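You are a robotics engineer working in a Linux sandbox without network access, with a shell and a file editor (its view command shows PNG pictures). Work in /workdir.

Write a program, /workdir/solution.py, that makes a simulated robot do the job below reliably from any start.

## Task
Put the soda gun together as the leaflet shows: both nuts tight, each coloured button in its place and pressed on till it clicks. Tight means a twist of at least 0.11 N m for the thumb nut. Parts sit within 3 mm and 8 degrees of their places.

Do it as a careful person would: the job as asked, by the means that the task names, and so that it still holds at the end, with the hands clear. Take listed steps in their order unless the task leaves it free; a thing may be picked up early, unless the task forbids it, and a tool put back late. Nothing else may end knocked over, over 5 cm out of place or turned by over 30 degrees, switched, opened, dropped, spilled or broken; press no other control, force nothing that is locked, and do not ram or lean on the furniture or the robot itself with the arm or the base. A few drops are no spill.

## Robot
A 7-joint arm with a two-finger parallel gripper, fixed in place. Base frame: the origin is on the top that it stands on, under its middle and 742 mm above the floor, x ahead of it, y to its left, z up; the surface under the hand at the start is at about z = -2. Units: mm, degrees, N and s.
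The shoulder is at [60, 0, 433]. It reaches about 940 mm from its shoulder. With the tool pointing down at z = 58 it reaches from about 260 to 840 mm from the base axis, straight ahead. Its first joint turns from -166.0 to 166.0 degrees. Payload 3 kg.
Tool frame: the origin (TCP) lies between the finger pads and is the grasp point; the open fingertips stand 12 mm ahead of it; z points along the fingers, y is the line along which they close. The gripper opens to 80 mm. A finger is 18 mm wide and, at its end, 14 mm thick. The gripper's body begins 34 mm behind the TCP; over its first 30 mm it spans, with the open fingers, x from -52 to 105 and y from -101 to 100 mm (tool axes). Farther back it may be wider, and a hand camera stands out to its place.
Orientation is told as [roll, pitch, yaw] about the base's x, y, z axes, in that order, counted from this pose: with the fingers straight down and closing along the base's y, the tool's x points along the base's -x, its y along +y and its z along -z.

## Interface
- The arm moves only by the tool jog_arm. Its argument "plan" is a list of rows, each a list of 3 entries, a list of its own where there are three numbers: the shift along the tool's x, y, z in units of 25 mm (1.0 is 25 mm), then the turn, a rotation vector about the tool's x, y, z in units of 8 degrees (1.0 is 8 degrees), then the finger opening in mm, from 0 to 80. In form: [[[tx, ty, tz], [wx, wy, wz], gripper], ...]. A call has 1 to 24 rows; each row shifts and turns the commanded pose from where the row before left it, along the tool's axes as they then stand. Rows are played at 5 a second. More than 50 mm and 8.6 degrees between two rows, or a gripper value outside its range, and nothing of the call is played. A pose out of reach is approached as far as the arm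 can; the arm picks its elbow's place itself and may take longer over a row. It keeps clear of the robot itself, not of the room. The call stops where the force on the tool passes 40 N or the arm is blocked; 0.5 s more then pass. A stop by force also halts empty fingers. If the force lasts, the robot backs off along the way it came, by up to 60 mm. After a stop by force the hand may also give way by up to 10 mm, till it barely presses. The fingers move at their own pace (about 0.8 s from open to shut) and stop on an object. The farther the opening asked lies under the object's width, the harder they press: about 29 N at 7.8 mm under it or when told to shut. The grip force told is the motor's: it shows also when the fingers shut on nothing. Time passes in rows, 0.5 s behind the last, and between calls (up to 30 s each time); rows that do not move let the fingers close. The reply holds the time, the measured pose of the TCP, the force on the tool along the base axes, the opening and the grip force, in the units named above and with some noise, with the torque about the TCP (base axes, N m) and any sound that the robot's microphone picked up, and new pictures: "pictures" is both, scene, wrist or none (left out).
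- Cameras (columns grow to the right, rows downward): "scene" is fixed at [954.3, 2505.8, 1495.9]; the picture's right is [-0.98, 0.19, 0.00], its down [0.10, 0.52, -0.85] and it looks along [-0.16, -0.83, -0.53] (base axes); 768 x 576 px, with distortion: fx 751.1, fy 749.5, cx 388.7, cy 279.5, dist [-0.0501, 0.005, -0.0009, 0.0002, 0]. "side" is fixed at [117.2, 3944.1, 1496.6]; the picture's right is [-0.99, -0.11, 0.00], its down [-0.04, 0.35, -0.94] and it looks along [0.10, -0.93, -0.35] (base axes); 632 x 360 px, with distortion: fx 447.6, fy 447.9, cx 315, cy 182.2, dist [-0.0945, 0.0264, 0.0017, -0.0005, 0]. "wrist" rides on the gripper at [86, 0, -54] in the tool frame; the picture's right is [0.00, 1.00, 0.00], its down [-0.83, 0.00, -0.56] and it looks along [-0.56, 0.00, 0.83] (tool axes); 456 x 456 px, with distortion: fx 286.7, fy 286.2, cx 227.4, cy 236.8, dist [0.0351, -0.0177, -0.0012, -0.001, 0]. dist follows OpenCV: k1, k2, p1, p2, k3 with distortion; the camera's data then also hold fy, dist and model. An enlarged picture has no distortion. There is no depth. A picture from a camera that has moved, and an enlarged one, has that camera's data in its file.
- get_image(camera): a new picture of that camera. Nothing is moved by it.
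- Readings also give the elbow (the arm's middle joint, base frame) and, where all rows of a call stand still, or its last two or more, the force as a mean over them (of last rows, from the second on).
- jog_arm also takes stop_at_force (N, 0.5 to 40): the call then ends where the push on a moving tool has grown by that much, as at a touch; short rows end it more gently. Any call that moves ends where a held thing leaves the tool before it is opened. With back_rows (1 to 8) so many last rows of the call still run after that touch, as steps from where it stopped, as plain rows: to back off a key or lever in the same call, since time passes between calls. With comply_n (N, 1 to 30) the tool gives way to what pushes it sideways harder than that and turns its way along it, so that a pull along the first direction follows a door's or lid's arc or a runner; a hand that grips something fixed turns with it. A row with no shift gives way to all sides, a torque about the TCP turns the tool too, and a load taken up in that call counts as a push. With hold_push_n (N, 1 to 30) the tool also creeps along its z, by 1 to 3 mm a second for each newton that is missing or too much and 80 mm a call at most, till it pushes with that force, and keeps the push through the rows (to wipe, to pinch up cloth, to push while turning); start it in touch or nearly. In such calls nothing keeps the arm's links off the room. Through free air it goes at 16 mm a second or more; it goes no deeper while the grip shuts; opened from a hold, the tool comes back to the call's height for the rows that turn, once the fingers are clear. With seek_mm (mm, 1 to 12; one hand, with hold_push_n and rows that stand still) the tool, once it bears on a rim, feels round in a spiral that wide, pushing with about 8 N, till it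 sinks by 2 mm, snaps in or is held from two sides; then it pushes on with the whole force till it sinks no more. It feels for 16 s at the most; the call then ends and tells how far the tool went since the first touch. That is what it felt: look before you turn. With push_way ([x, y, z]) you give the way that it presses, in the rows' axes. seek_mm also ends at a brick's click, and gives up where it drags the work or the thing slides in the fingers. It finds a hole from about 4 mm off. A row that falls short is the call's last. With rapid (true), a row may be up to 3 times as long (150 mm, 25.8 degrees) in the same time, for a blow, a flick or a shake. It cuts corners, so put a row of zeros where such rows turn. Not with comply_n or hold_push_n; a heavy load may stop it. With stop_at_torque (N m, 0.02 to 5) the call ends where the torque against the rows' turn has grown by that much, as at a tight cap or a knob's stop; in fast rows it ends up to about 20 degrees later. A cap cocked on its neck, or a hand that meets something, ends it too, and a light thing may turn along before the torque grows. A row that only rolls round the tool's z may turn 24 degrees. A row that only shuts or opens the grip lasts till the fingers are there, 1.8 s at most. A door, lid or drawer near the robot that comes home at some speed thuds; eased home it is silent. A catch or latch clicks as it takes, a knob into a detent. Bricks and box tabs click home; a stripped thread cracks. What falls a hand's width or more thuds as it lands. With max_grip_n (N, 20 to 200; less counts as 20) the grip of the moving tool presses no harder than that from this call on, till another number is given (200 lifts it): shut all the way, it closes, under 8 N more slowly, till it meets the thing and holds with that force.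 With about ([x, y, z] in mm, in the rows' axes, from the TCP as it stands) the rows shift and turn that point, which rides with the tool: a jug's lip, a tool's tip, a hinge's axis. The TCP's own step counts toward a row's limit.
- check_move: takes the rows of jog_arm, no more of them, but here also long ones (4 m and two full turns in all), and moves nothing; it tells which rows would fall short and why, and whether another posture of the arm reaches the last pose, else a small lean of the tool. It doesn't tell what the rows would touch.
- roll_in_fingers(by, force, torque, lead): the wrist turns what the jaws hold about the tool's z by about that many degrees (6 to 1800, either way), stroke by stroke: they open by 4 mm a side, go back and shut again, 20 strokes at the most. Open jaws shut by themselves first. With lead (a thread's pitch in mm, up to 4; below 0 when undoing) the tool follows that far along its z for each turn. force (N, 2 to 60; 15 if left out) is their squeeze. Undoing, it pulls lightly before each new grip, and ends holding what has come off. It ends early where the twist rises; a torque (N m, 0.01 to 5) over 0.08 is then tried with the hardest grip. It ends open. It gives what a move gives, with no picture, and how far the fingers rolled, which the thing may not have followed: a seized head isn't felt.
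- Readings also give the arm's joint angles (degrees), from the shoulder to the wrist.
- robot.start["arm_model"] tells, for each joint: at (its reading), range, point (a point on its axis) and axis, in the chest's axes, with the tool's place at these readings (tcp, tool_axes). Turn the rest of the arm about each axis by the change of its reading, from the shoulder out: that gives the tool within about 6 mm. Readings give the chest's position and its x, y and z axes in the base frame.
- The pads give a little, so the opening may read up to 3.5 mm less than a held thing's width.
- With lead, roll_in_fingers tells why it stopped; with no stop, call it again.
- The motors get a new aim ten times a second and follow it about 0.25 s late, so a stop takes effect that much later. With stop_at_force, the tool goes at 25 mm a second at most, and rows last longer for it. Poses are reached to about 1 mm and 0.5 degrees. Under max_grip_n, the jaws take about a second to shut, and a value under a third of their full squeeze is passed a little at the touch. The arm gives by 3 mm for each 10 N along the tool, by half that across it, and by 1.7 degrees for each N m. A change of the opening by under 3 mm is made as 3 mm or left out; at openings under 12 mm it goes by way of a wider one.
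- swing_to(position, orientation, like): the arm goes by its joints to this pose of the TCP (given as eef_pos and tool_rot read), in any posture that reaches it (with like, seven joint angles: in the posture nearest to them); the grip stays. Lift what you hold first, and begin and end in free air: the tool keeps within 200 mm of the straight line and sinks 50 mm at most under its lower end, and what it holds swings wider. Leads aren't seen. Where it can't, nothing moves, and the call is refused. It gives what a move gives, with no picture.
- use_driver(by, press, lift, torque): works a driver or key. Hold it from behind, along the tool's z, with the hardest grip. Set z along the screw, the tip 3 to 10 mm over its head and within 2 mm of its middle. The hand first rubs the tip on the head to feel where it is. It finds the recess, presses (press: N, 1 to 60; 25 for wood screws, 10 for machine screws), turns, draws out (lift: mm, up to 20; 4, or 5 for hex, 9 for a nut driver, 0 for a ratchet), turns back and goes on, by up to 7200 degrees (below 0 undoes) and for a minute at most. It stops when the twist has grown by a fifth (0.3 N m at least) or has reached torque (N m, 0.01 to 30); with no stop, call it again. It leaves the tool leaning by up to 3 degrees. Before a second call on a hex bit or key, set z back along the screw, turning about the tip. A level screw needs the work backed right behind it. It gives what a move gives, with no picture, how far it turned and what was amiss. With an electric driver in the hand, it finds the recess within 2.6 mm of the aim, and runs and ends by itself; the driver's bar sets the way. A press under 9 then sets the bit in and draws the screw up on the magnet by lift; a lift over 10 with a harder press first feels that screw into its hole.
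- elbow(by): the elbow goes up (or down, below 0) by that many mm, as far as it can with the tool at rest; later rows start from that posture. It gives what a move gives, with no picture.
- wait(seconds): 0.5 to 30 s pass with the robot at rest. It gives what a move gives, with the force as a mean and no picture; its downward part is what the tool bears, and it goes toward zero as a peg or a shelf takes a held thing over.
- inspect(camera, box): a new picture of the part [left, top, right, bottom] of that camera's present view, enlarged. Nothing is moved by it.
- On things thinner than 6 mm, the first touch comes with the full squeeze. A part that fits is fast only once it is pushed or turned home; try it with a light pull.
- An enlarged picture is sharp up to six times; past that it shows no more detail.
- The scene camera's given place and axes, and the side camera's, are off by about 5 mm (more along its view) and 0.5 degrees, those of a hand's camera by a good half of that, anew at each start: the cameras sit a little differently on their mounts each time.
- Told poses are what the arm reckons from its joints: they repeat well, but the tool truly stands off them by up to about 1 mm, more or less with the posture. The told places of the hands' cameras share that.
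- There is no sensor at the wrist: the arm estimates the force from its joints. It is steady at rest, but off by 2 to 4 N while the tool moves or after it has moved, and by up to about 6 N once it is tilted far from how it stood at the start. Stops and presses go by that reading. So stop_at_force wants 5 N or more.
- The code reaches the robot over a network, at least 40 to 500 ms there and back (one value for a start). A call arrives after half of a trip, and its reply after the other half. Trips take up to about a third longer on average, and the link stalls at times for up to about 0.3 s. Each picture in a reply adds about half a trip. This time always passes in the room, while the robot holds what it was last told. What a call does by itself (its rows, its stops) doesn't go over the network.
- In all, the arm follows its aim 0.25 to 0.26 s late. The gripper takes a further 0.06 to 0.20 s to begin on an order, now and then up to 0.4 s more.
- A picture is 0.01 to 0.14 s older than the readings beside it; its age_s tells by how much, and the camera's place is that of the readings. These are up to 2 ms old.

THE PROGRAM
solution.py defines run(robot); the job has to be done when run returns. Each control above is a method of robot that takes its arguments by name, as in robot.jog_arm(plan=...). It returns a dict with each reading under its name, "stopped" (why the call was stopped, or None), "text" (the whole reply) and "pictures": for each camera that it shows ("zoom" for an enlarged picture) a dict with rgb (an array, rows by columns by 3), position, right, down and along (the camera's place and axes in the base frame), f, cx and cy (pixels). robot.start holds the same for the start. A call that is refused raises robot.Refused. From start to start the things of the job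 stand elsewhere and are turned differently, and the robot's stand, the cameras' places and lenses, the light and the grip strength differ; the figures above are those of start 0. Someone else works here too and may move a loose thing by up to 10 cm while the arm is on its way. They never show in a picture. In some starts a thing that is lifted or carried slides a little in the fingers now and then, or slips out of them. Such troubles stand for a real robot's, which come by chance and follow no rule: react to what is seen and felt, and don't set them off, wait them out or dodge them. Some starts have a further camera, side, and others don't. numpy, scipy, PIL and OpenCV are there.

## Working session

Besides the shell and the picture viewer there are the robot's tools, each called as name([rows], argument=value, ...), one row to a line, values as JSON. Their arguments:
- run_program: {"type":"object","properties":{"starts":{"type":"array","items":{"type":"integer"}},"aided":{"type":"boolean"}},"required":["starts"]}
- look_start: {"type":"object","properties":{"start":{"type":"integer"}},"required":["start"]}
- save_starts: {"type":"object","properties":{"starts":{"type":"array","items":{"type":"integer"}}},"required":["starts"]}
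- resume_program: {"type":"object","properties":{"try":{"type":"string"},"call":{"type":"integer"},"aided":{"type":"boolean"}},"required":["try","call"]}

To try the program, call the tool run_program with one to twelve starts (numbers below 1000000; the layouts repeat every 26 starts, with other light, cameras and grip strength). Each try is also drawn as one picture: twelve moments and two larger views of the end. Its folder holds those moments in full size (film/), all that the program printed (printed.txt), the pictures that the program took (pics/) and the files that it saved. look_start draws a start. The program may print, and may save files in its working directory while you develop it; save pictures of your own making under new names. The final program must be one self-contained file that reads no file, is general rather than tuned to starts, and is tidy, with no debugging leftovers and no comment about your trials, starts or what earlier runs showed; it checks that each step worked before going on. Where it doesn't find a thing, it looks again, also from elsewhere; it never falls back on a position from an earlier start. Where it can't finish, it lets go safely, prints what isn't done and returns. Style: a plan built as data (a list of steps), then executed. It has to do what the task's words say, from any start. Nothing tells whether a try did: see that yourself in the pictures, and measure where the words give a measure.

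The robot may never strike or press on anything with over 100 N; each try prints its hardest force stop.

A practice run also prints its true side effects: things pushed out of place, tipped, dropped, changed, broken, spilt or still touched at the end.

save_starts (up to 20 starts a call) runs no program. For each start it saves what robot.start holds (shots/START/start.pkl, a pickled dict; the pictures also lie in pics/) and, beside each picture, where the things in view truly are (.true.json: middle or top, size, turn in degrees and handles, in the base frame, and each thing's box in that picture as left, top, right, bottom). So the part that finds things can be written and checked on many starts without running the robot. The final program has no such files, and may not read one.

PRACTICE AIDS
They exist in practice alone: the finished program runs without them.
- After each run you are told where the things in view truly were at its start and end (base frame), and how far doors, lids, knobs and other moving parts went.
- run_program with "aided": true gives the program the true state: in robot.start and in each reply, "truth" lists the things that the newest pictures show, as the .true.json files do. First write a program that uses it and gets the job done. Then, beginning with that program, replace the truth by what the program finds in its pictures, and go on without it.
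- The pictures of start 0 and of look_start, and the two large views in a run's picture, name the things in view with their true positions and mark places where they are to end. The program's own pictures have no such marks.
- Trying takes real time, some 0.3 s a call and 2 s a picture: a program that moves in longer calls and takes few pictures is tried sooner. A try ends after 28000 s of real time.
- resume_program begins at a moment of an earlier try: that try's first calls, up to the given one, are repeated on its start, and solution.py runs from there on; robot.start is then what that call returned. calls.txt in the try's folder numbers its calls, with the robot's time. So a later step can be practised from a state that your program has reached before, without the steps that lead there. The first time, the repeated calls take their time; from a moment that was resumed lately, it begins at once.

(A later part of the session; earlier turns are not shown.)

```bash
cd /workdir && cat src/10_head.py src/20_geometry.py src/30_camera.py src/40_arm.py
```

```text
"""Puts the soda gun together as its leaflet shows: valves, button plate, thumb nuts, buttons.

Everything is found with the hand camera, by laying the known shapes on the edges in its pictures.
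Units are mm, degrees and N. A pose of the hand is [x, y, z, yaw, tilt]; the tilt is a turn about
the line along which the fingers close, and raises the camera where it is positive.
The gun's frame lies on its top, amid the six bores: x points to the nozzle, y to the label.
"""
import heapq
from contextlib import suppress
from dataclasses import dataclass, replace
from functools import lru_cache
from itertools import combinations, product

import cv2
import numpy as np
from numpy.lib.stride_tricks import sliding_window_view
from numpy.linalg import norm
from scipy.optimize import least_squares, linear_sum_assignment
from scipy.spatial.transform import Rotation

# ---------------------------------------------------------------- geometry

X, Y, Z = np.eye(3)
FINGERS_DOWN = np.diag([-1.0, 1.0, -1.0])


class Trouble(Exception):
    """Something did not go as planned; the step may be tried again."""


class NoWay(Trouble):
    """No clear path was found; the hand is still in free air."""


def turn(vector):
    return Rotation.from_rotvec(vector, degrees=True).as_matrix()


def unit(vectors):
    return vectors / np.maximum(norm(vectors, axis=-1, keepdims=True), 1e-9)


def wrap(angle, low=-180.0):
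    return (angle - low) % 360 + low


def bearing(vector):
    return np.degrees(np.arctan2(vector[..., 1], vector[..., 0]))


def heading(angle):
    angle = np.radians(angle)
    return np.stack([np.cos(angle), np.sin(angle), np.zeros_like(angle)], -1)


def hand_axes(yaw, tilt):
    return turn(np.multiply.outer(yaw, Z)) @ FINGERS_DOWN @ turn(np.multiply.outer(tilt, Y))


def shifted(poses, shift):
    return np.concatenate([poses[..., :3] + shift, poses[..., 3:]], -1)


def stations(stops, spacing):
    """The stops, with rows put between them so that no value changes by more than its spacing."""
    return np.concatenate([np.linspace(one, other, int(np.abs((other - one) / spacing).max()) + 2)
                           for one, other in zip(stops, stops[1:])])


@dataclass
class Frame:
    """An upright frame."""
    origin: np.ndarray
    yaw: float

    def along(self, vectors):
        return np.asarray(vectors, float) @ turn(self.yaw * Z).T

    def at(self, points):
        return self.origin + self.along(points)

    def local(self, points):
        return (points - self.origin) @ turn(self.yaw * Z)

    def edges(self, edges):
        return self.at(edges[0]), self.along(edges[1])

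    def solids(self, solids):
        return [solid.moved(self.origin, turn(self.yaw * Z)) for solid in solids]


@dataclass
class Solid:
    """A box; a radius rounds the edges along its z, as far as to make it a cylinder."""
    middle: np.ndarray
    axes: np.ndarray
    half: np.ndarray
    radius: float = 0.0

    def moved(self, place, axes):
        return Solid(place + axes @ self.middle, axes @ self.axes, self.half, self.radius)

    def skin(self, spacing=np.inf):
        """Points on its faces; without a spacing, its corners."""
        ticks = [np.linspace(-half, half, int(2 * half / spacing) + 2) for half in self.half]
        points = np.array(list(product(*ticks)))
        return self.middle + points[(np.abs(points) == self.half).any(1)] @ self.axes.T

    def distance(self, points):
        x, y, z = np.moveaxis(np.abs((points - self.middle) @ self.axes) - self.half, -1, 0)
        return beyond(beyond(x + self.radius, y + self.radius) - self.radius, z)


def beyond(one, other):
    """The distance from a corner, given the distances from its two faces."""
    return np.where((one > 0) & (other > 0), np.sqrt(one ** 2 + other ** 2), np.maximum(one, other))


def box(*spans):
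    low, high = np.sort(np.array(spans, float)).T
    return Solid((low + high) / 2, np.eye(3), (high - low) / 2)


def axes_about(axis, toward=(0.6, 0.7, 0.4)):
    """Axes with z along the axis, and x leaning toward the other direction."""
    across = unit(np.cross(axis, np.add(toward, (1e-3, 2e-3, 0))))
    return np.stack([np.cross(across, axis), across, axis], 1)


def rod(start, end, radius):
    start, end = np.array(start, float), np.array(end, float)
    half = np.array([radius, radius, norm(end - start) / 2])
    return Solid((start + end) / 2, axes_about(unit(end - start)), half, radius)


def clearance(points, solids, enough=100.0):
    """How far each point is from the nearest solid, but no more than enough."""
    cloud = points.reshape(-1, 3)
    low, high = cloud.min(0), cloud.max(0)
    gaps = np.full(points.shape[:-1], enough)
    for solid in solids:
        if norm(solid.middle - solid.middle.clip(low, high)) < norm(solid.half) + enough:
            gaps = np.minimum(gaps, solid.distance(points))
    return gaps


def choices(*ranges):
    """Every combination of the values, as one array for each range."""
    return np.array(list(product(*ranges)), float).T


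def circle(centre, radius, count=24):
    """Edges are pairs of points and tangents; these run counterclockwise."""
    angles = np.arange(count) * 360 / count
    return centre + radius * heading(angles), heading(angles + 90)


def line(start, end, count=16):
    start, end = np.array(start, float), np.array(end, float)
    shares = (np.arange(count)[:, None] + 0.5) / count
    return start + shares * (end - start), np.tile(unit(end - start), (count, 1))


def joined(edges):
    return tuple(np.concatenate(column) for column in zip(*edges))


def rectangle(left, right, near, far, z=0.0, count=16):
    corners = [(left, near, z), (right, near, z), (right, far, z), (left, far, z)]
    return joined([line(corners[i - 1], corners[i], count) for i in range(4)])


# ---------------------------------------------------------------- pictures

CAMERA_PLACE = np.array([86.0, 0.0, -54.0])
CAMERA_AXES = np.array([[0.0, 1.0, 0.0], [-0.827, 0.0, -0.562], [-0.562, 0.0, 0.827]]).T


class Shot:
    """An enlarged picture of the hand camera. mount: how that camera is off (shift, turn)."""

    def __init__(self, picture, mount):
        self.rgb = picture["rgb"].astype(np.float32)
        self.tone = cv2.GaussianBlur(self.rgb, (0, 0), 0.8)
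        self.size = self.rgb.shape[0]
        self.focal = picture["f"]
        self.middle = np.array([picture["cx"], picture["cy"]])
        self.told_eye = np.array(picture["position"], float)
        self.told_axes = np.stack([picture[key] for key in ("right", "down", "along")], 1)
        self.open = np.pad(np.ones((self.size - 6,) * 2, np.uint8), 3)
        self.remount(mount)

    def remount(self, mount):
        self.eye = self.told_eye + self.told_axes @ mount[:3]
        self.axes = self.told_axes @ turn(mount[3:])

    def pixels(self, points):
        seen = (points - self.eye) @ self.axes
        return self.middle + self.focal * seen[..., :2] / np.maximum(seen[..., 2:], 1.0)

    def scale(self, point):
        """Pixels for each mm at that point."""
        return self.focal / max((point - self.eye) @ self.axes[:, 2], 1.0)

    def hide(self, solids):
        """Rules out the parts of the picture that these solids cover."""
        for solid in solids:
            corners = solid.skin()
            if ((corners - self.eye) @ self.axes[:, 2]).max() > 0:
                hull = cv2.convexHull(self.pixels(corners).round().astype(np.int32))
                cv2.fillConvexPoly(self.open, hull, 0)
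        return self

    def shows(self, points):
        return sample(self.open, self.pixels(points), cv2.INTER_NEAREST) > 0

    def on_level(self, pixels, z):
        rays = np.c_[(pixels - self.middle) / self.focal, np.ones(len(pixels))] @ self.axes.T
        return self.eye + rays * (z - self.eye[2]) / rays[:, 2:]

    def colours(self, points):
        return sample(self.tone, self.pixels(points))

    def across(self, points, tangents):
        """Where edges lie in the picture, and their normals there (outward on a circle)."""
        pixels = self.pixels(points)
        ahead = unit(self.pixels(points + 0.05 * tangents) - pixels)
        return pixels, np.stack([-ahead[..., 1], ahead[..., 0]], -1)

    def snap(self, points, tangents, reach, polarity=0):
        """The strongest picture edge within reach pixels of each point: place, normal, contrast."""
        pixels, normals = self.across(points, tangents)
        offsets = np.arange(-np.ceil(reach) - 0.5, np.ceil(reach) + 0.6, 0.25)
        profile = sample(self.tone, pixels[:, None] + offsets[:, None] * normals[:, None],
                         cv2.INTER_CUBIC)
        steps, offsets = profile[:, 4:] - profile[:, :-4], offsets[2:-2]
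        contrast = polarity * steps.sum(2) / 1.7 if polarity else norm(steps, axis=2)
        best = contrast.argmax(1)
        peak = (best > 0) & (best < len(offsets) - 1) & self.shows(points)
        return pixels + offsets[best, None] * normals, normals, contrast.max(1).clip(0) * peak


def sample(image, pixels, method=cv2.INTER_LINEAR):
    flat = pixels.reshape(-1, 2).astype(np.float32)
    rows = np.resize(flat, (len(flat) // 1024 + 1, 1024, 2))
    values = cv2.remap(image, rows, None, method, borderMode=cv2.BORDER_REPLICATE)
    return values.reshape(-1, *image.shape[2:])[:len(flat)].reshape(
        *pixels.shape[:-1], *image.shape[2:])


def fit(model, guess, shots, reaches, slack, polarity=0):
    """Lays model(values, shot) -> edges on the pictures.

    reaches: how far to look for an edge in each round (mm). slack: how far each value may be
    expected from the guess. Gives the values and the share of the edges that the pictures bear out.
    """
    guess = values = np.array(guess, float)

    def gaps(trial, targets):
        return np.concatenate(
            [((shot.pixels(model(trial, shot)[0]) - place) * normal).sum(1) / scale
             for shot, (place, normal, scale) in zip(shots, targets)])

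    for reach in reaches:
        targets, weights, shown = [], [], []
        for shot in shots:
            points, tangents = model(values, shot)
            scale = shot.scale(points.mean(0))
            place, normal, contrast = shot.snap(points, tangents, max(reach * scale, 2), polarity)
            targets.append((place, normal, max(reach * scale / 3, 0.7)))
            weights.append(np.clip((contrast - 1.5) / 4, 0, 1))
            shown.append(shot.shows(points))
        weight = np.concatenate(weights)

        def residuals(trial):
            gap = gaps(trial, targets)
            return np.r_[weight * gap / np.sqrt(1 + gap ** 2 / 2), (trial - guess) / slack]

        values = least_squares(residuals, values, x_scale=slack, max_nfev=15).x
    close = np.abs(gaps(values, targets)) < 1.5
    return values, (weight * close).sum() / max(np.concatenate(shown).sum(), 1)


# ---------------------------------------------------------------- the arm

SHOULDER = np.array([60.0, 0.0, 433.0])
UPPER_ARM, FOREARM = 326.6, 392.8
LEVERS = np.array([1, 1, 1, 0.7, 0.4, 0.4, 0.15])  # how much each joint moves the hand
STAND = [box((-205, 140), (-135, 210), (78, 100)), rod((0, 0, 0), (0, 0, 80), 105),
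         box((-90, 135), (-92, 92), (100, 200)), rod((60, 0, 200), (60, 0, 350), 70)]
PALM = [box((-19, 19), (-101, 101), (-60, -34)), box((-24, 24), (-101, 101), (-100, -60)),
        box((-52, -19), (-16, 16), (-86, -50)), box((73, 108), (-14, 14), (-88, -52)),
        box((24, 73), (-14, 14), (-108, -72))]


def fingers(opening):
    """Pads and shanks in the tool's frame."""
    return [box((-half, half), side * (opening / 2 + np.array(across)), along) for side in (-1, 1)
            for half, across, along in ((9, (0, 14), (-6, 12)), (10, (3, 20), (-17, -6)),
                                        (10.5, (6, 26), (-34, -17)))]


def poses_for(target, point, yaw, tilt):
    """The poses that bring a point, given in the tool's frame, to the target."""
    place = target - np.einsum("...ij,...j", hand_axes(yaw, tilt), point)
    return np.concatenate([place, np.stack([yaw, tilt], -1)], -1)


def view_poses(target, distance, yaw, tilt):
    """The poses that have the target in the middle of the camera's view."""
    in_view = CAMERA_PLACE + np.multiply.outer(distance, CAMERA_AXES[:, 2])
    return poses_for(target, in_view, yaw, tilt)


def eyes_at(poses):
    return poses[:, :3] + hand_axes(poses[:, 3], poses[:, 4]) @ CAMERA_PLACE


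def strain(poses):
    """Roughly how awkward each pose is for the arm; infinite where it is surely out of reach."""
    pointing = hand_axes(poses[:, 3], poses[:, 4])[..., 2]
    flange = poses[:, :3] - 207 * pointing - SHOULDER
    outward, side = heading(bearing(flange)), heading(bearing(flange) + 90)
    wrist = flange + 88 * unit(np.cross(side, pointing))
    span = norm(wrist, axis=1)

    def pitch(vectors):
        return np.degrees(np.arctan2((vectors * outward).sum(1), -vectors[:, 2]))

    cosine = (span ** 2 + FOREARM ** 2 - UPPER_ARM ** 2) / (2 * span * FOREARM)
    fold = np.arccos(cosine.clip(-1, 1))
    bend = pitch(wrist) - np.degrees(fold) - 12 - pitch(pointing)
    twist = wrap(poses[:, 3] - bearing(flange), -132)
    lean = np.degrees(np.arcsin((pointing * side).sum(1)))
    costs = sum(np.interp(value, limits, (3, 0, 0, 3), 8, 8) for value, limits in (
        (span, (245, 310, 670, 714)), (bend, (-26, -10, 150, 170)), (lean, (-53, -5, 5, 53)),
        (twist, (-100, -70, 165, 195)), ((wrist * outward).sum(1), (150, 200, 800, 900))))
    return np.where(span < 730, costs.clip(0, 10), np.inf)


class Linkage:
    """The arm's joints, as the robot describes them. Postures are rows of joint angles."""

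    def __init__(self, start):
        self.model = {key: np.array(value, float) for key, value in start["arm_model"].items()}
        self.chest = np.array(start["chest position"], float)
        self.low, self.high = (self.model["range"] + [4, -4]).T

    def frames(self, postures):
        """The tool's place and axes, and a point and the direction of each joint's axis."""
        model, shift, pivots, hinges = self.model, self.chest, [], []
        axes = np.tile(np.eye(3), (len(postures), 1, 1))
        turns = (postures - model["at"]).T
        for angles, point, axis in zip(turns, model["point"], unit(model["axis"])):
            pivots.append(shift + axes @ point)
            hinges.append(axes @ axis)
            axes = axes @ turn(np.outer(angles, axis))
            shift = pivots[-1] - axes @ point
        return (shift + axes @ model["tcp"], axes @ model["tool_axes"].T,
                np.stack(pivots, 1), np.stack(hinges, 1))

    def solve(self, pose, postures):
        """The postures that reach the pose, as far as they are found from the given ones."""
        goal = hand_axes(*pose[3:])
        for _ in range(30 if len(postures) else 0):
            place, axes, pivots, hinges = self.frames(postures)
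            spin = Rotation.from_matrix(goal @ axes.transpose(0, 2, 1)).as_rotvec()
            miss = np.c_[(pose[:3] - place) / 300, spin]
            there = norm(miss, axis=1) < 1e-3
            slopes = np.concatenate([np.cross(hinges, place[:, None] - pivots) / 300, hinges], 2)
            slopes[(postures <= self.low) | (postures >= self.high)] *= 0.2
            damped = slopes.transpose(0, 2, 1) @ slopes + 1e-3 * np.eye(6)
            steps = np.degrees(slopes @ np.linalg.solve(damped, miss[..., None]))[..., 0]
            steps /= np.maximum(np.abs(steps).max(1, keepdims=True) / 25, 1)
            postures = (postures + steps).clip(self.low, self.high)
            if there.all():
                break
        return postures[there] if len(postures) else postures

    def postures_for(self, pose):
        """Postures that reach the pose, with the elbow and the wrist turned in various ways."""
        way = bearing(pose[:3] - 207 * hand_axes(*pose[3:])[:, 2] - SHOULDER)
        seeds = [[way - elbow, 30, elbow, 125, wrist, 30,
                  wrap(way - pose[3] - wrist, self.low[6] - 15)]
                 for elbow, wrist in product((0, -35, 35), (0, -80, 80, -155, 155))]
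        return self.solve(pose, np.clip(seeds, self.low, self.high))

    def discomfort(self, postures):
        cramp = (12 - np.minimum(postures - self.low, self.high - postures)).clip(0).sum(1)
        return np.abs(postures[:, 2]) + np.abs(postures[:, 4]) / 2 + 5 * cramp


class Arm:
    """Moves the hand along straight lines, and keeps its readings."""

    def __init__(self, robot):
        self.robot = robot
        self.lens = robot.start["pictures"]["wrist"]
        self.linkage = Linkage(robot.start)
        self.mount = np.zeros(6)
        self.heard = ""
        self.note(robot.start)
        self.opening = float(np.clip(self.width, 0, 80))

    def note(self, reply, aim=None):
        """Keeps a reply's readings. aim: where the call was to end, if nothing stopped it."""
        self.reply = reply
        self.place = np.array(reply["eef_pos"], float)
        self.axes = Rotation.from_euler("xyz", reply["tool_rot"], degrees=True).as_matrix()
        self.axes = self.axes @ FINGERS_DOWN
        self.joints = np.array(reply["joint angles"], float)
        self.width = reply["width"]
        self.heard += "".join(row for row in reply["text"].splitlines() if row.startswith("heard"))
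        self.aim_place, self.aim_axes = aim or (self.place, self.axes)

    @property
    def pose(self):
        tilt = np.degrees(np.arctan2(self.axes[2, 0], -self.axes[2, 2]))
        return np.r_[self.place, bearing(self.axes[:, 1]) - 90, tilt]

    def rows(self, poses, step, swing=7.5):
        """The rows that lead through the poses, by at most step mm and swing degrees each."""
        rows, place, axes = [], self.aim_place, self.aim_axes
        start = np.r_[place, self.pose[3:]]
        for end in poses:
            end = np.r_[end[:3], wrap(end[3], start[3] - 180), end[4]]
            change = end - start
            count = int(max(norm(change[:3]) / step, norm(change[3:]) / swing)) + 1
            for pose in np.linspace(start, end, count + 1)[1:]:
                new_axes = hand_axes(*pose[3:])
                spin = Rotation.from_matrix(axes.T @ new_axes).as_rotvec(degrees=True)
                spin *= min(1, (swing + 1) / max(norm(spin), 1e-9))
                rows.append([((pose[:3] - place) @ axes / 25).tolist(), (spin / 8).tolist(),
                             self.opening])
                place, axes = pose[:3], axes @ turn(spin)
            start = end
        return rows

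    def can_follow(self, poses):
        """Whether the robot itself finds that it can go through the poses from here."""
        return "every row is in reach" in self.robot.check_move(plan=self.rows(poses, 35))["text"]

    def go(self, *poses, step=35.0, **guards):
        """Goes through the poses; tells whether it got to the last without a stop."""
        rows = self.rows(poses, step)
        for first in range(0, len(rows), 24):
            reply = self.robot.jog_arm(plan=rows[first:first + 24], **guards)
            if reply["stopped"] or "out of reach" in reply["text"]:
                self.note(reply)
                return False
            self.note(reply, (poses[-1][:3], hand_axes(*poses[-1][3:])))
        return True

    def move(self, *poses, **options):
        """Goes through free air, and learns from the miss where the arm's own aim lies."""
        if not self.go(*poses, **options):
            raise Trouble(self.reply["stopped"] or "a pose was out of reach")
        miss = Rotation.from_matrix(self.axes @ self.aim_axes.T).as_rotvec(degrees=True)
        self.aim_place = self.aim_place + 0.4 * (self.place - self.aim_place)
        self.aim_axes = turn(0.4 * miss) @ self.aim_axes

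    def swing(self, goal, laden=False):
        """Goes to these joint angles in nearly straight legs; tells whether the robot would.

        A laden hand takes short legs, in which it gets too little speed to fling its load.
        """
        for longest in (3, 12, 50) if laden else (50, 12):
            legs = int(np.abs((goal - self.joints) * LEVERS).max() / longest) + 1
            with suppress(self.robot.Refused):
                for joints in np.linspace(self.joints, goal, legs + 1)[1:]:
                    self.swing_leg(joints)
                return True
        return False

    def swing_leg(self, joints):
        (place,), (axes,), _, _ = self.linkage.frames(joints[None])
        angles = Rotation.from_matrix(axes @ FINGERS_DOWN).as_euler("xyz", degrees=True)
        reply = self.robot.swing_to(position=place.tolist(), orientation=angles.tolist(),
                                    like=joints.tolist())
        self.note(reply, None if reply["stopped"] else (place, axes))
        if reply["stopped"]:
            raise Trouble(reply["stopped"])

    def hold_still(self, count, **options):
        reply = self.robot.jog_arm(plan=[[[0, 0, 0], [0, 0, 0], self.opening]] * count, **options)
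        self.note(reply, None if options or reply["stopped"] else (self.aim_place, self.aim_axes))

    def grip(self, opening):
        self.opening = float(opening)
        self.hold_still(2)

    def twist(self, angle):
        """Turns the hand about its own axis; clockwise from above if the angle is positive."""
        count = int(abs(angle) / 15) + 1
        row = [[0, 0, 0], [0, 0, angle / count / 8], self.opening]
        self.note(self.robot.jog_arm(plan=[row] * count))
        if self.reply["stopped"]:
            raise Trouble(self.reply["stopped"])

    def roll(self, **options):
        """Turns what is between the fingers; tells whether that ended at the torque asked for."""
        self.note(self.robot.roll_in_fingers(**options))
        self.opening = float(np.clip(self.width, 0, 80))
        return "torque asked" in (self.reply["stopped"] or "")

    def shoot(self, point=None, radius=None):
        """A picture of what lies within radius of the point, or of the whole view."""
        size = self.lens["rgb"].shape[0]
        middle, half = np.full(2, size / 2), size / 2
        if point is not None:
            seen = ((point - self.place) @ self.axes - CAMERA_PLACE) @ CAMERA_AXES - self.mount[:3]
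            scale = self.lens["f"] / max(seen[2], 1.0)
            half = np.clip(radius * scale, size / 12, size / 2)
            middle = [self.lens["cx"], self.lens["cy"]] + scale * seen[:2]
            middle = middle.clip(half, size - half)
        area = np.round(np.r_[middle - half, middle + half]).astype(int).tolist()
        self.note(self.robot.wait(seconds=0.5), (self.aim_place, self.aim_axes))
        shot = Shot(self.robot.inspect(camera="wrist", box=area)["pictures"]["zoom"], self.mount)
        return shot.hide([solid.moved(self.place, self.axes) for solid in fingers(self.width + 2)])
```

```bash
cd /workdir && cat src/50_gun.py src/60_parts.py
```

```text
# ---------------------------------------------------------------- finding the gun

GUN_HEIGHT = 70.0
BORES = np.array([[x, y, 0.0] for y in (-13, 13) for x in (27, 0, -27)])
STUDS = np.array([[56.0, 0.0, 0.0], [-56.0, 0.0, 0.0]])
BORE_EDGES = joined([circle(bore, 6.75) for bore in BORES])
LABEL_DOTS = np.array([[x, y, 3 - GUN_HEIGHT] for y in (41, 63) for x in (35, 0, -35)])
BASE_PLATE = box((-170, 100), (-45, 81), (-GUN_HEIGHT, 3 - GUN_HEIGHT))
HOSE = [(-160, 0, -15), (-188, -1, -17), (-200, -18, -21), (-205, -60, -30), (-205, -108, -29),
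        (-205, -126, -42), (-205, -128, -70)]
GUN_HEAD = box((-68, 68), (-26, 26), (-29, 0))
GUN_BODY = [GUN_HEAD, rod((-150, 0, -15), (-68, 0, -15), 18),
            box((68, 90), (-17, 17), (-42, 0)), box((90, 106), (-11, 11), (-54, -16)),
            box((-119, -111), (-24, 24), (-67, 3)), box((-126, -104), (-22, 22), (-67, -25)),
            box((-60, 60), (-15, 15), (-67, -29)),
            *(rod(start, end, 9) for start, end in zip(HOSE, HOSE[1:]))]
GUN_FITTINGS = [BASE_PLATE, rod(HOSE[-1], HOSE[-1] + 5 * Z, 16),
                *(rod(stud, stud + 15 * Z, 2.5) for stud in STUDS)]


def spot_gun(shot, level):
    """The gun's frame, but for half a turn, from six black spots on a dark face; or None."""
    grey = shot.tone.mean(2)
    bore = 13.5 * shot.focal / (shot.eye[2] - level)
    reach = int(round(0.8 * bore))
    ring = cv2.circle(np.zeros((2 * reach + 1,) * 2, np.uint8), (reach, reach), reach, 1)
    darker = cv2.GaussianBlur(grey, (0, 0), bore / 8) < 0.7 * cv2.erode(grey, ring)
    middles = cv2.connectedComponentsWithStats(darker.astype(np.uint8))[3][1:]
    spots = shot.on_level(middles, level)
    found = []
    for one, other in combinations(spots, 2):
        size = norm(one - other) / 26
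        if abs(size - 1) < 0.15:
            frame = Frame((one + other) / 2, bearing(one - other) + 90)
            gaps = norm(frame.at(size * BORES)[:, None] - spots, axis=2)
            shade = shot.colours(frame.at([[x, 0, 0] for x in (-40, -13, 13, 40)])).mean()
            if gaps.min(1).max() < 4 and shade < 105:
                six = spots[gaps.argmin(1)]
                found.append((shade, Frame(six.mean(0), bearing(BORES[:, 0] @ six))))
    return min(found, key=lambda entry: entry[0])[1] if found else None


def label_contrast(shot, gun):
    """How much brighter the label's dots are than the black between them."""
    between = [[x, y, LABEL_DOTS[0, 2]] for y in (41, 63) for x in (-49, -17, 17, 49)]
    return (np.median(shot.colours(gun.at(LABEL_DOTS)).max(1))
            - np.median(shot.colours(gun.at(between)).max(1)))


def fit_mount(shots, gun):
    """The camera's mount and the gun's frame that fit pictures of the bores from all sides."""
    def bores(values, shot):
        shot.remount(values[:6])
        return Frame(values[6:9], values[9]).edges(BORE_EDGES)

    sightings = []
    for shot in shots:
        seen = spot_gun(shot, gun.origin[2])
        if seen:
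            seen.yaw = gun.yaw + wrap(2 * (seen.yaw - gun.yaw)) / 2
            values, _ = fit(lambda v, _: Frame(v[:3], v[3]).edges(BORE_EDGES),
                            np.r_[seen.origin, seen.yaw], [shot], (3, 1), [10, 10, 10, 3], 1)
            sightings.append((shot, shot.pixels(Frame(values[:3], values[3]).at(BORE_EDGES[0]))))
    if len(sightings) < 4:
        raise Trouble("the bores were not seen from enough sides")
    guess = np.r_[np.zeros(6), gun.origin, gun.yaw]
    slack = np.array([3, 3, 4, 0.3, 0.3, 0.3, 20, 20, 20, 5])
    rough = least_squares(lambda v: np.concatenate(
        [(shot.pixels(bores(v, shot)[0]) - pixels).ravel() / 10 for shot, pixels in sightings]
        + [(v - guess) / slack]), guess, x_scale=slack).x
    values, support = fit(bores, rough, [shot for shot, _ in sightings], (2, 1.5), slack, 1)
    if support < 0.6:
        raise Trouble("the pictures of the gun do not agree")
    return values[:6], Frame(values[6:9], values[9])


# ---------------------------------------------------------------- the parts


@dataclass(frozen=True)
class Turned:
    """A round kind of part.

    profile: (height, radius) from foot to head. rims: such circles that show inside the outline.
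    holds: where it can be gripped, as (from height, to height, width); the best comes first.
    leans: by how much its head may be raised when it lies on its side.
    """
    name: str
    count: int
    profile: tuple
    rims: tuple
    holds: tuple
    leans: tuple = (0,)

    @property
    def height(self):
        return self.profile[-1][0]

    @property
    def radius(self):
        return max(radius for _, radius in self.profile)

    @property
    def barrels(self):
        spans = zip(self.profile, self.profile[1:])
        return [(low, high, radius) for (low, radius), (high, _) in spans if high - low > 4]

    @property
    def solids(self):
        foot = -self.height / 2 * Z
        return [rod(foot, foot + min(high + 2.5, self.height) * Z, radius)
                for _, high, radius in self.barrels]

    @lru_cache(maxsize=None)
    def outline(self, slant):
        """The edges that show from slant degrees off the axis, toward x."""
        heights, radii = np.array(self.profile).T
        view = turn(slant * Y) @ Z

        def blocked(points, way):
            rays = points[:, None] + np.geomspace(0.2, 40, 40)[:, None] * way
            within = np.interp(rays[..., 2], heights, radii, 0, 0) - norm(rays[..., :2], axis=2)
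            return (within > 0.02).any(1)

        edges = []
        for height, radius in sorted({*self.profile, *self.rims}):
            points, tangents = circle(height * Z, radius, 4 * round(radius))
            shown = ~blocked(points, -view) | ((height, radius) in self.rims)
            edges.append((points[shown], tangents[shown]))
        for (low, high, radius), side in product(self.barrels, (-Y, Y)):
            count = round((high - low) * view[0] / 1.6)
            edges.append(line(radius * side + low * Z, radius * side + high * Z, count))
        points, tangents = joined(edges)
        shown = ~blocked(points, view)
        return points[shown] - self.height / 2 * Z, tangents[shown]

    def edges(self, view):
        points, tangents = self.outline(2 * round(np.degrees(np.arccos(view[2].clip(-1, 1))) / 2))
        x, y = unit(view[:2] + 1e-6)
        spin = np.array([[x, y, 0], [-y, x, 0], [0, 0, 1]])
        return points @ spin, tangents @ spin


class Plate:
    name, count, height, radius = "button plate", 1, 6, 73
    holds = ((-1.3, 6, 52),)
    solids = [box((-68, 68), (-26, 26), (-3, 3))]
    face = joined([*(circle(bore + 3 * Z, 5.6, 14) for bore in BORES),
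                   *(circle(stud + 3 * Z, 3.3, 8) for stud in STUDS),
                   rectangle(-68, 68, -26, 26, 3, 8)])

    def edges(self, view):
        return self.face


VALVE = Turned("valve", 6, ((0, 5), (1.4, 6.5), (17.4, 6.5), (17.5, 5), (33.5, 5), (36, 3.5)),
               ((36, 3.5), (17.4, 6.5), (13.3, 6.5), (5.3, 6.5), (0, 5)),
               ((17.4, 36, 10), (25, 36, 10), (0.5, 17.4, 13)))
NUT = Turned("thumb nut", 2,
             ((0, 7.55), (2, 7.55), (2.9, 5.3), (7, 5.3), (8.6, 9.3), (18, 9.3), (19, 8.55)),
             ((19, 8.55), (7, 5.3), (2, 7.55), (0, 7.55), (0, 3.7)),
             ((8, 19, 19), (11.5, 19, 19)), (0, 14.5))
BUTTON = Turned("button", 6, ((0, 8), (11.8, 8), (13, 6.85)),
                ((13, 6.85), (0, 8), (0, 5.8)), ((0.5, 13, 16), (5.5, 7.5, 16)))
PLATE = Plate()
PLATE_REST = [box(along, (-half, half), (-20, -7))
              for along, half in (((-54, -37), 36), ((-37, 37), 7), ((37, 54), 36))]
# The height of the plate's middle and its lean: lying flat, on its rest, on the valves, or propped.
PLATE_LEANS = ((3, 0 * X), (17, 0 * X), (21, 0 * X), (11, 16 * X), (15, 27 * X), (12, 7 * Y))
KINDS = (VALVE, PLATE, NUT, BUTTON)


@dataclass(eq=False)
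class Part:
    """Its z runs from foot to head.

    score: how well the pictures bear it out. sunk: the height up to which it is hidden.
    """
    kind: object
    middle: np.ndarray
    axes: np.ndarray
    score: float = 0.0
    colour: np.ndarray = None
    sunk: float = -1.0

    @property
    def axis(self):
        return self.axes[:, 2]

    @property
    def stance(self):
        """1 if it stands, 0 if it lies on its side, -1 if it stands on its head."""
        return round(self.axis[2])

    @property
    def solids(self):
        return [solid.moved(self.middle, self.axes) for solid in self.kind.solids]

    @property
    def skin(self):
        return np.concatenate([solid.skin(8) for solid in self.solids])

    def at(self, height):
        return self.middle + (height - self.kind.height / 2) * self.axis

    def keeps_off(self, solids):
        return clearance(self.at(self.kind.height * np.array([[0.25], [0.75]])), solids).min() > 1

    def moved(self, place, axes):
        return replace(self, middle=place + axes @ self.middle, axes=axes @ self.axes)

    def relative_to(self, place, axes):
        return self.moved(-place @ axes, axes.T)

    def nudged(self, change):
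        return replace(self, middle=self.middle + change[:3], axes=turn(change[3:]) @ self.axes)

    def edges(self, eye, like=None):
        """The edges that show from the eye; like: a nearby pose that decides which those are."""
        like = like or self
        points, tangents = self.kind.edges(unit(eye - like.middle) @ like.axes)
        shown = points[:, 2] > self.sunk - self.kind.height / 2
        return self.middle + points[shown] @ self.axes.T, tangents[shown] @ self.axes.T


def standing(kind, foot, yaw=0.0):
    return Part(kind, foot + kind.height / 2 * Z, turn(yaw * Z))


def rests(kind):
    """The ways in which a part of that kind can rest on the origin."""
    if kind is PLATE:
        return [Part(kind, height * Z, turn(yaw * Z) @ turn(lean))
                for height, lean in PLATE_LEANS for yaw in range(0, 360 if lean.any() else 180, 4)]
    upright = standing(kind, np.zeros(3))
    lying = [Part(kind, kind.radius * Z, turn(yaw * Z) @ turn((90 - lean) * Y))
             for lean in kind.leans for yaw in range(0, 360, 10)]
    return [upright, replace(upright, axes=turn(180 * X)), *lying]


# ---------------------------------------------------------------- finding things on the table

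ASKEW = np.diag([2, 2, 1, 2, 2, 6.0])[[0, 1, 5, 2, 3, 4]]
ON_TABLE = ASKEW[:4]
FAINT, FAIR, GOOD, CERTAIN = 0.24, 0.3, 0.36, 0.48  # scores


def edge_field(image):
    """The edges as complex numbers: the angle is twice the edge's, the size 1 on a clear edge."""
    tone = np.log(image.clip(0) + 40)
    slopes = (cv2.Scharr(tone, -1, 0, 1) - 1j * cv2.Scharr(tone, -1, 1, 0)) / 32
    nearby = cv2.dilate((np.abs(slopes) ** 2).sum(2), np.ones((3, 3)))
    return (slopes ** 2).sum(2) / (nearby + 0.035 ** 2)


def flattened(shot, grid):
    """The picture as it falls on a level grid of points."""
    blur = 0.45 * norm(grid[0, 1] - grid[0, 0]) * shot.scale(grid.mean((0, 1)))
    tone = cv2.GaussianBlur(shot.rgb, (0, 0), np.clip(blur, 0.4, 8))
    return sample(tone, shot.pixels(grid), cv2.INTER_CUBIC)


def level_grid(frame, xs, ys, z):
    return frame.at(np.stack(np.broadcast_arrays(xs, ys[:, None], z), -1))


def spot_parts(shots, area, half, shapes, bench):
    """Where the shapes may rest within half (x, y) of the area's origin; the likeliest first."""
    lift, rim, taken = 10.0, 76, bench.taken(shapes[0].kind)
    cell = int(np.clip(min(shot.eye[2] - area.origin[2] for shot in shots) / 9, 20, 40))
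    counts = np.ceil(2 * np.array(half) / cell).astype(int)
    xs, ys = (np.arange(-rim, count * cell + rim) - count * cell // 2 for count in counts)
    grid = level_grid(area, xs, ys, lift)
    views = [(area.local(shot.eye), edge_field(flattened(shot, grid)), shot.shows(grid))
             for shot in shots]
    busy = np.any([(np.abs(field) > 0.6) & shown for _, field, shown in views], 0)
    views = [(eye, sliding_window_view(field * shown, (cell, cell)),
              sliding_window_view(shown, (cell, cell))) for eye, field, shown in views]

    def agreement(shape, column, row, rise):
        agreed, seen = 0, 0.3
        for eye, field, shown in views:
            eye = eye - [xs[column + cell // 2], ys[row + cell // 2], rise]
            points, tangents = shape.edges(eye)
            rays = np.stack([points, points + 0.1 * tangents]) - eye
            here, ahead = (eye + rays * (lift - rise - eye[2]) / rays[..., 2:]) @ [1, 1j, 0]
            at = (row + here.imag.round().astype(int).clip(-rim, rim),
                  column + here.real.round().astype(int).clip(-rim, rim))
            expected = np.exp(-2j * np.angle(ahead - here)).astype(np.complex64)
            agreed += np.einsum("i,ijk", expected, field[at]).real / len(here)
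            seen += shown[at].sum(0, np.uint8) / len(here)
        return agreed / seen

    found = []
    for column, row in product(*(rim + cell * np.arange(count) for count in counts)):
        places = grid[row:row + cell:4, column:column + cell:4]
        places = places[clearance(places, taken) > min(shapes[0].kind.radius / 4, lift - 2)]
        if busy[row - 8:row + cell + 8, column - 8:column + cell + 8].sum() < 15:
            continue
        for rise in {rise for rise in bench.floor(places) - area.origin[2] if rise > -lift}:
            scores = np.array([agreement(shape, column, row, rise) for shape in shapes])
            best = scores.max(0)
            for y, x in np.argwhere((best > 0.18) & (best == cv2.dilate(best, np.ones((11, 11))))):
                shape = replace(shapes[scores[:, y, x].argmax()], score=best[y, x])
                place = area.at([xs[column + x], ys[row + y], rise])
                found.append(shape.moved(place, turn(area.yaw * Z)))
    return sorted((part for part in found if part.keeps_off(taken)), key=lambda part: -part.score)


def slide(part, shot, slack=1.5, normal=None):
    """The part, moved by up to slack mm to where the picture bears it out best.

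    It is moved in the plane with that normal, or else across the line of sight.
    """
    points, tangents = part.edges(shot.eye)
    pixels, normals = shot.across(points, tangents)
    step, reach = shot.scale(part.middle) / 2, round(2 * slack)
    corner = pixels.min(0) - step * (reach + 2)
    cells = ((pixels - corner) / step).round().astype(int).clip(0, 600)
    grid = corner + step * np.stack(np.meshgrid(*map(np.arange, cells.max(0) + reach + 3)), -1)
    tone = cv2.GaussianBlur(shot.rgb, (0, 0), max(0.45 * step, 0.5))
    field = edge_field(sample(tone, grid, cv2.INTER_CUBIC))
    windows = sliding_window_view(field, (2 * reach + 1,) * 2)
    around = windows[cells[:, 1] - reach, cells[:, 0] - reach]
    shown = shot.shows(points)
    scores = np.tensordot(shown * (normals @ [1j, 1]) ** 2, around, 1).real
    row, column = np.unravel_index(scores.argmax(), scores.shape)
    ray = unit(part.middle - shot.eye)
    shift = shot.axes[:, :2] @ [column - reach, row - reach] / 2
    normal = ray if normal is None else normal
    return replace(part, middle=part.middle + shift - ray * (normal @ shift) / (normal @ ray),
                   score=scores.max() / max(shown.sum(), 0.6 * len(points)))


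def likeliest(parts):
    return max(parts, key=lambda part: part.score)


def refine(part, shots, freedom, reaches=(1.5, 0.7, 0.4)):
    """The part, laid closely on the pictures.

    freedom: rows of (shift, turn); each is a way in which the part may be off, by a likely amount.
    """
    values, _ = fit(lambda v, shot: part.nudged(v @ freedom).edges(shot.eye, part),
                    np.zeros(len(freedom)), shots, reaches, np.ones(len(freedom)))
    part = part.nudged(values @ freedom)
    weights = [min(0.5 + shot.shows(part.edges(shot.eye)[0]).mean(), 1) for shot in shots]
    total = sum(slide(part, shot).score for shot in shots)
    return replace(part, score=total / max(sum(weights), 1))


def recognise(shots, area, half, kinds, bench):
    """The parts of these kinds that seem to rest in the area, besides those that are known."""
    found = [refine(guess, shots, ASKEW if kind is PLATE else ON_TABLE, (2, 1)) for kind in kinds
             for guess in spot_parts(shots, area, half, rests(kind), bench)[:10]]
    return sorted(found, key=lambda part: -part.score)


def colour_round(centre, radius, shots):
    return np.median([shot.colours(circle(centre, radius)[0]) for shot in shots], (0, 1))


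def right_way_up(button, shots):
    """A button that stands on one end; on its head if it shows a dark socket in a bright ring."""
    socket, ring = (colour_round(button.middle + BUTTON.height / 2 * Z, radius, shots).sum()
                    for radius in (2.5, 6.6))
    return refine(replace(button, axes=turn(180 * X * (socket < 0.7 * ring))), shots, ON_TABLE)


def tint(colour):
    """A colour without its brightness."""
    return np.divide(colour, np.sum(colour, -1, keepdims=True) + 1e-6)


def hue(colour):
    """The same, as a way from grey: of length 1 for strong colours, and shorter for pale ones."""
    way = tint(colour) - 1 / 3
    return way / norm(way, axis=-1, keepdims=True).clip(0.2)


def spot_leaflet(shots, table):
    """Finds where wood meets paper.

    Gives solids round the leaflet and what is kept beside it, and the space behind them.
    """
    xs, ys = np.arange(-450, 450, 1.5), np.arange(-440, -110, 1.5)
    grid = level_grid(table, xs, ys, 0)
    shown = [shot.shows(grid) for shot in shots]
    colours = sum(flattened(shot, grid).clip(1) * (seen[..., None] + 1e-3)
                  for shot, seen in zip(shots, shown))
    hue_steps = norm(tint(colours[4:]) - tint(colours[:-4]), axis=2)
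    border = np.pad(np.tanh(hue_steps / 0.06), ((2, 2), (0, 0))) * np.any(shown, 0)
    lines = []
    for angle in np.arange(-25, 25, 0.25):
        slope = np.round(xs * np.tan(np.radians(angle)) / 1.5).astype(int)
        rows = np.arange(len(ys))[:, None] + slope
        total = np.cumsum(border[rows.clip(0, len(ys) - 1), np.arange(len(xs))] - 0.35, 1)
        for count in range(240, 330, 3):
            runs = total[:, count:] - total[:, :-count]
            row, first = np.unravel_index(runs.argmax(), runs.shape)
            lines.append((runs.max(), ys[row], angle, xs[first], xs[first + count]))
    score, y, angle, first, last = max(lines)
    if score < 0:
        raise Trouble("the leaflet was not found")
    ends = np.array([first - 15, last + 15]) / np.cos(np.radians(angle))
    sheet = box(ends, (-200, 0), (-20, 320)).moved(np.zeros(3), turn(18 * X))
    foot = Frame(table.at([0, y, 0]), table.yaw + angle)
    things = [sheet, box(ends, (-230, -100), (0, 305)), box((last, 700), (-230, -50), (0, 120))]
    return foot.solids(things), foot.solids([box((-2e3, 2e3), (-2e3, -130), (-2e3, 2e3))])


def spot_rack(shots, table):
    """The valve stand, a broad blue patch, as a list of one solid, or of none."""
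    grid = level_grid(table, np.arange(104, 460, 2), np.arange(-180, 220, 2), 14)
    votes = 0
    for shot in shots:
        red, _, blue = np.moveaxis(shot.colours(grid), -1, 0)
        votes = votes + shot.shows(grid) * np.sign(blue - 1.33 * red)
    patches = (votes > 0).astype(np.uint8)
    for change, size in ((cv2.MORPH_CLOSE, 11), (cv2.MORPH_OPEN, 33)):
        disc = cv2.getStructuringElement(cv2.MORPH_ELLIPSE, (size, size))
        patches = cv2.morphologyEx(patches, change, disc)
    outlines = cv2.findContours(patches, cv2.RETR_EXTERNAL, cv2.CHAIN_APPROX_SIMPLE)[0]
    return [Solid(grid[round(y), round(x)] - 7 * Z, turn((table.yaw + angle) * Z),
                  np.array([*size, 5]) + 2)
            for (x, y), size, angle in map(cv2.minAreaRect, outlines)]
```

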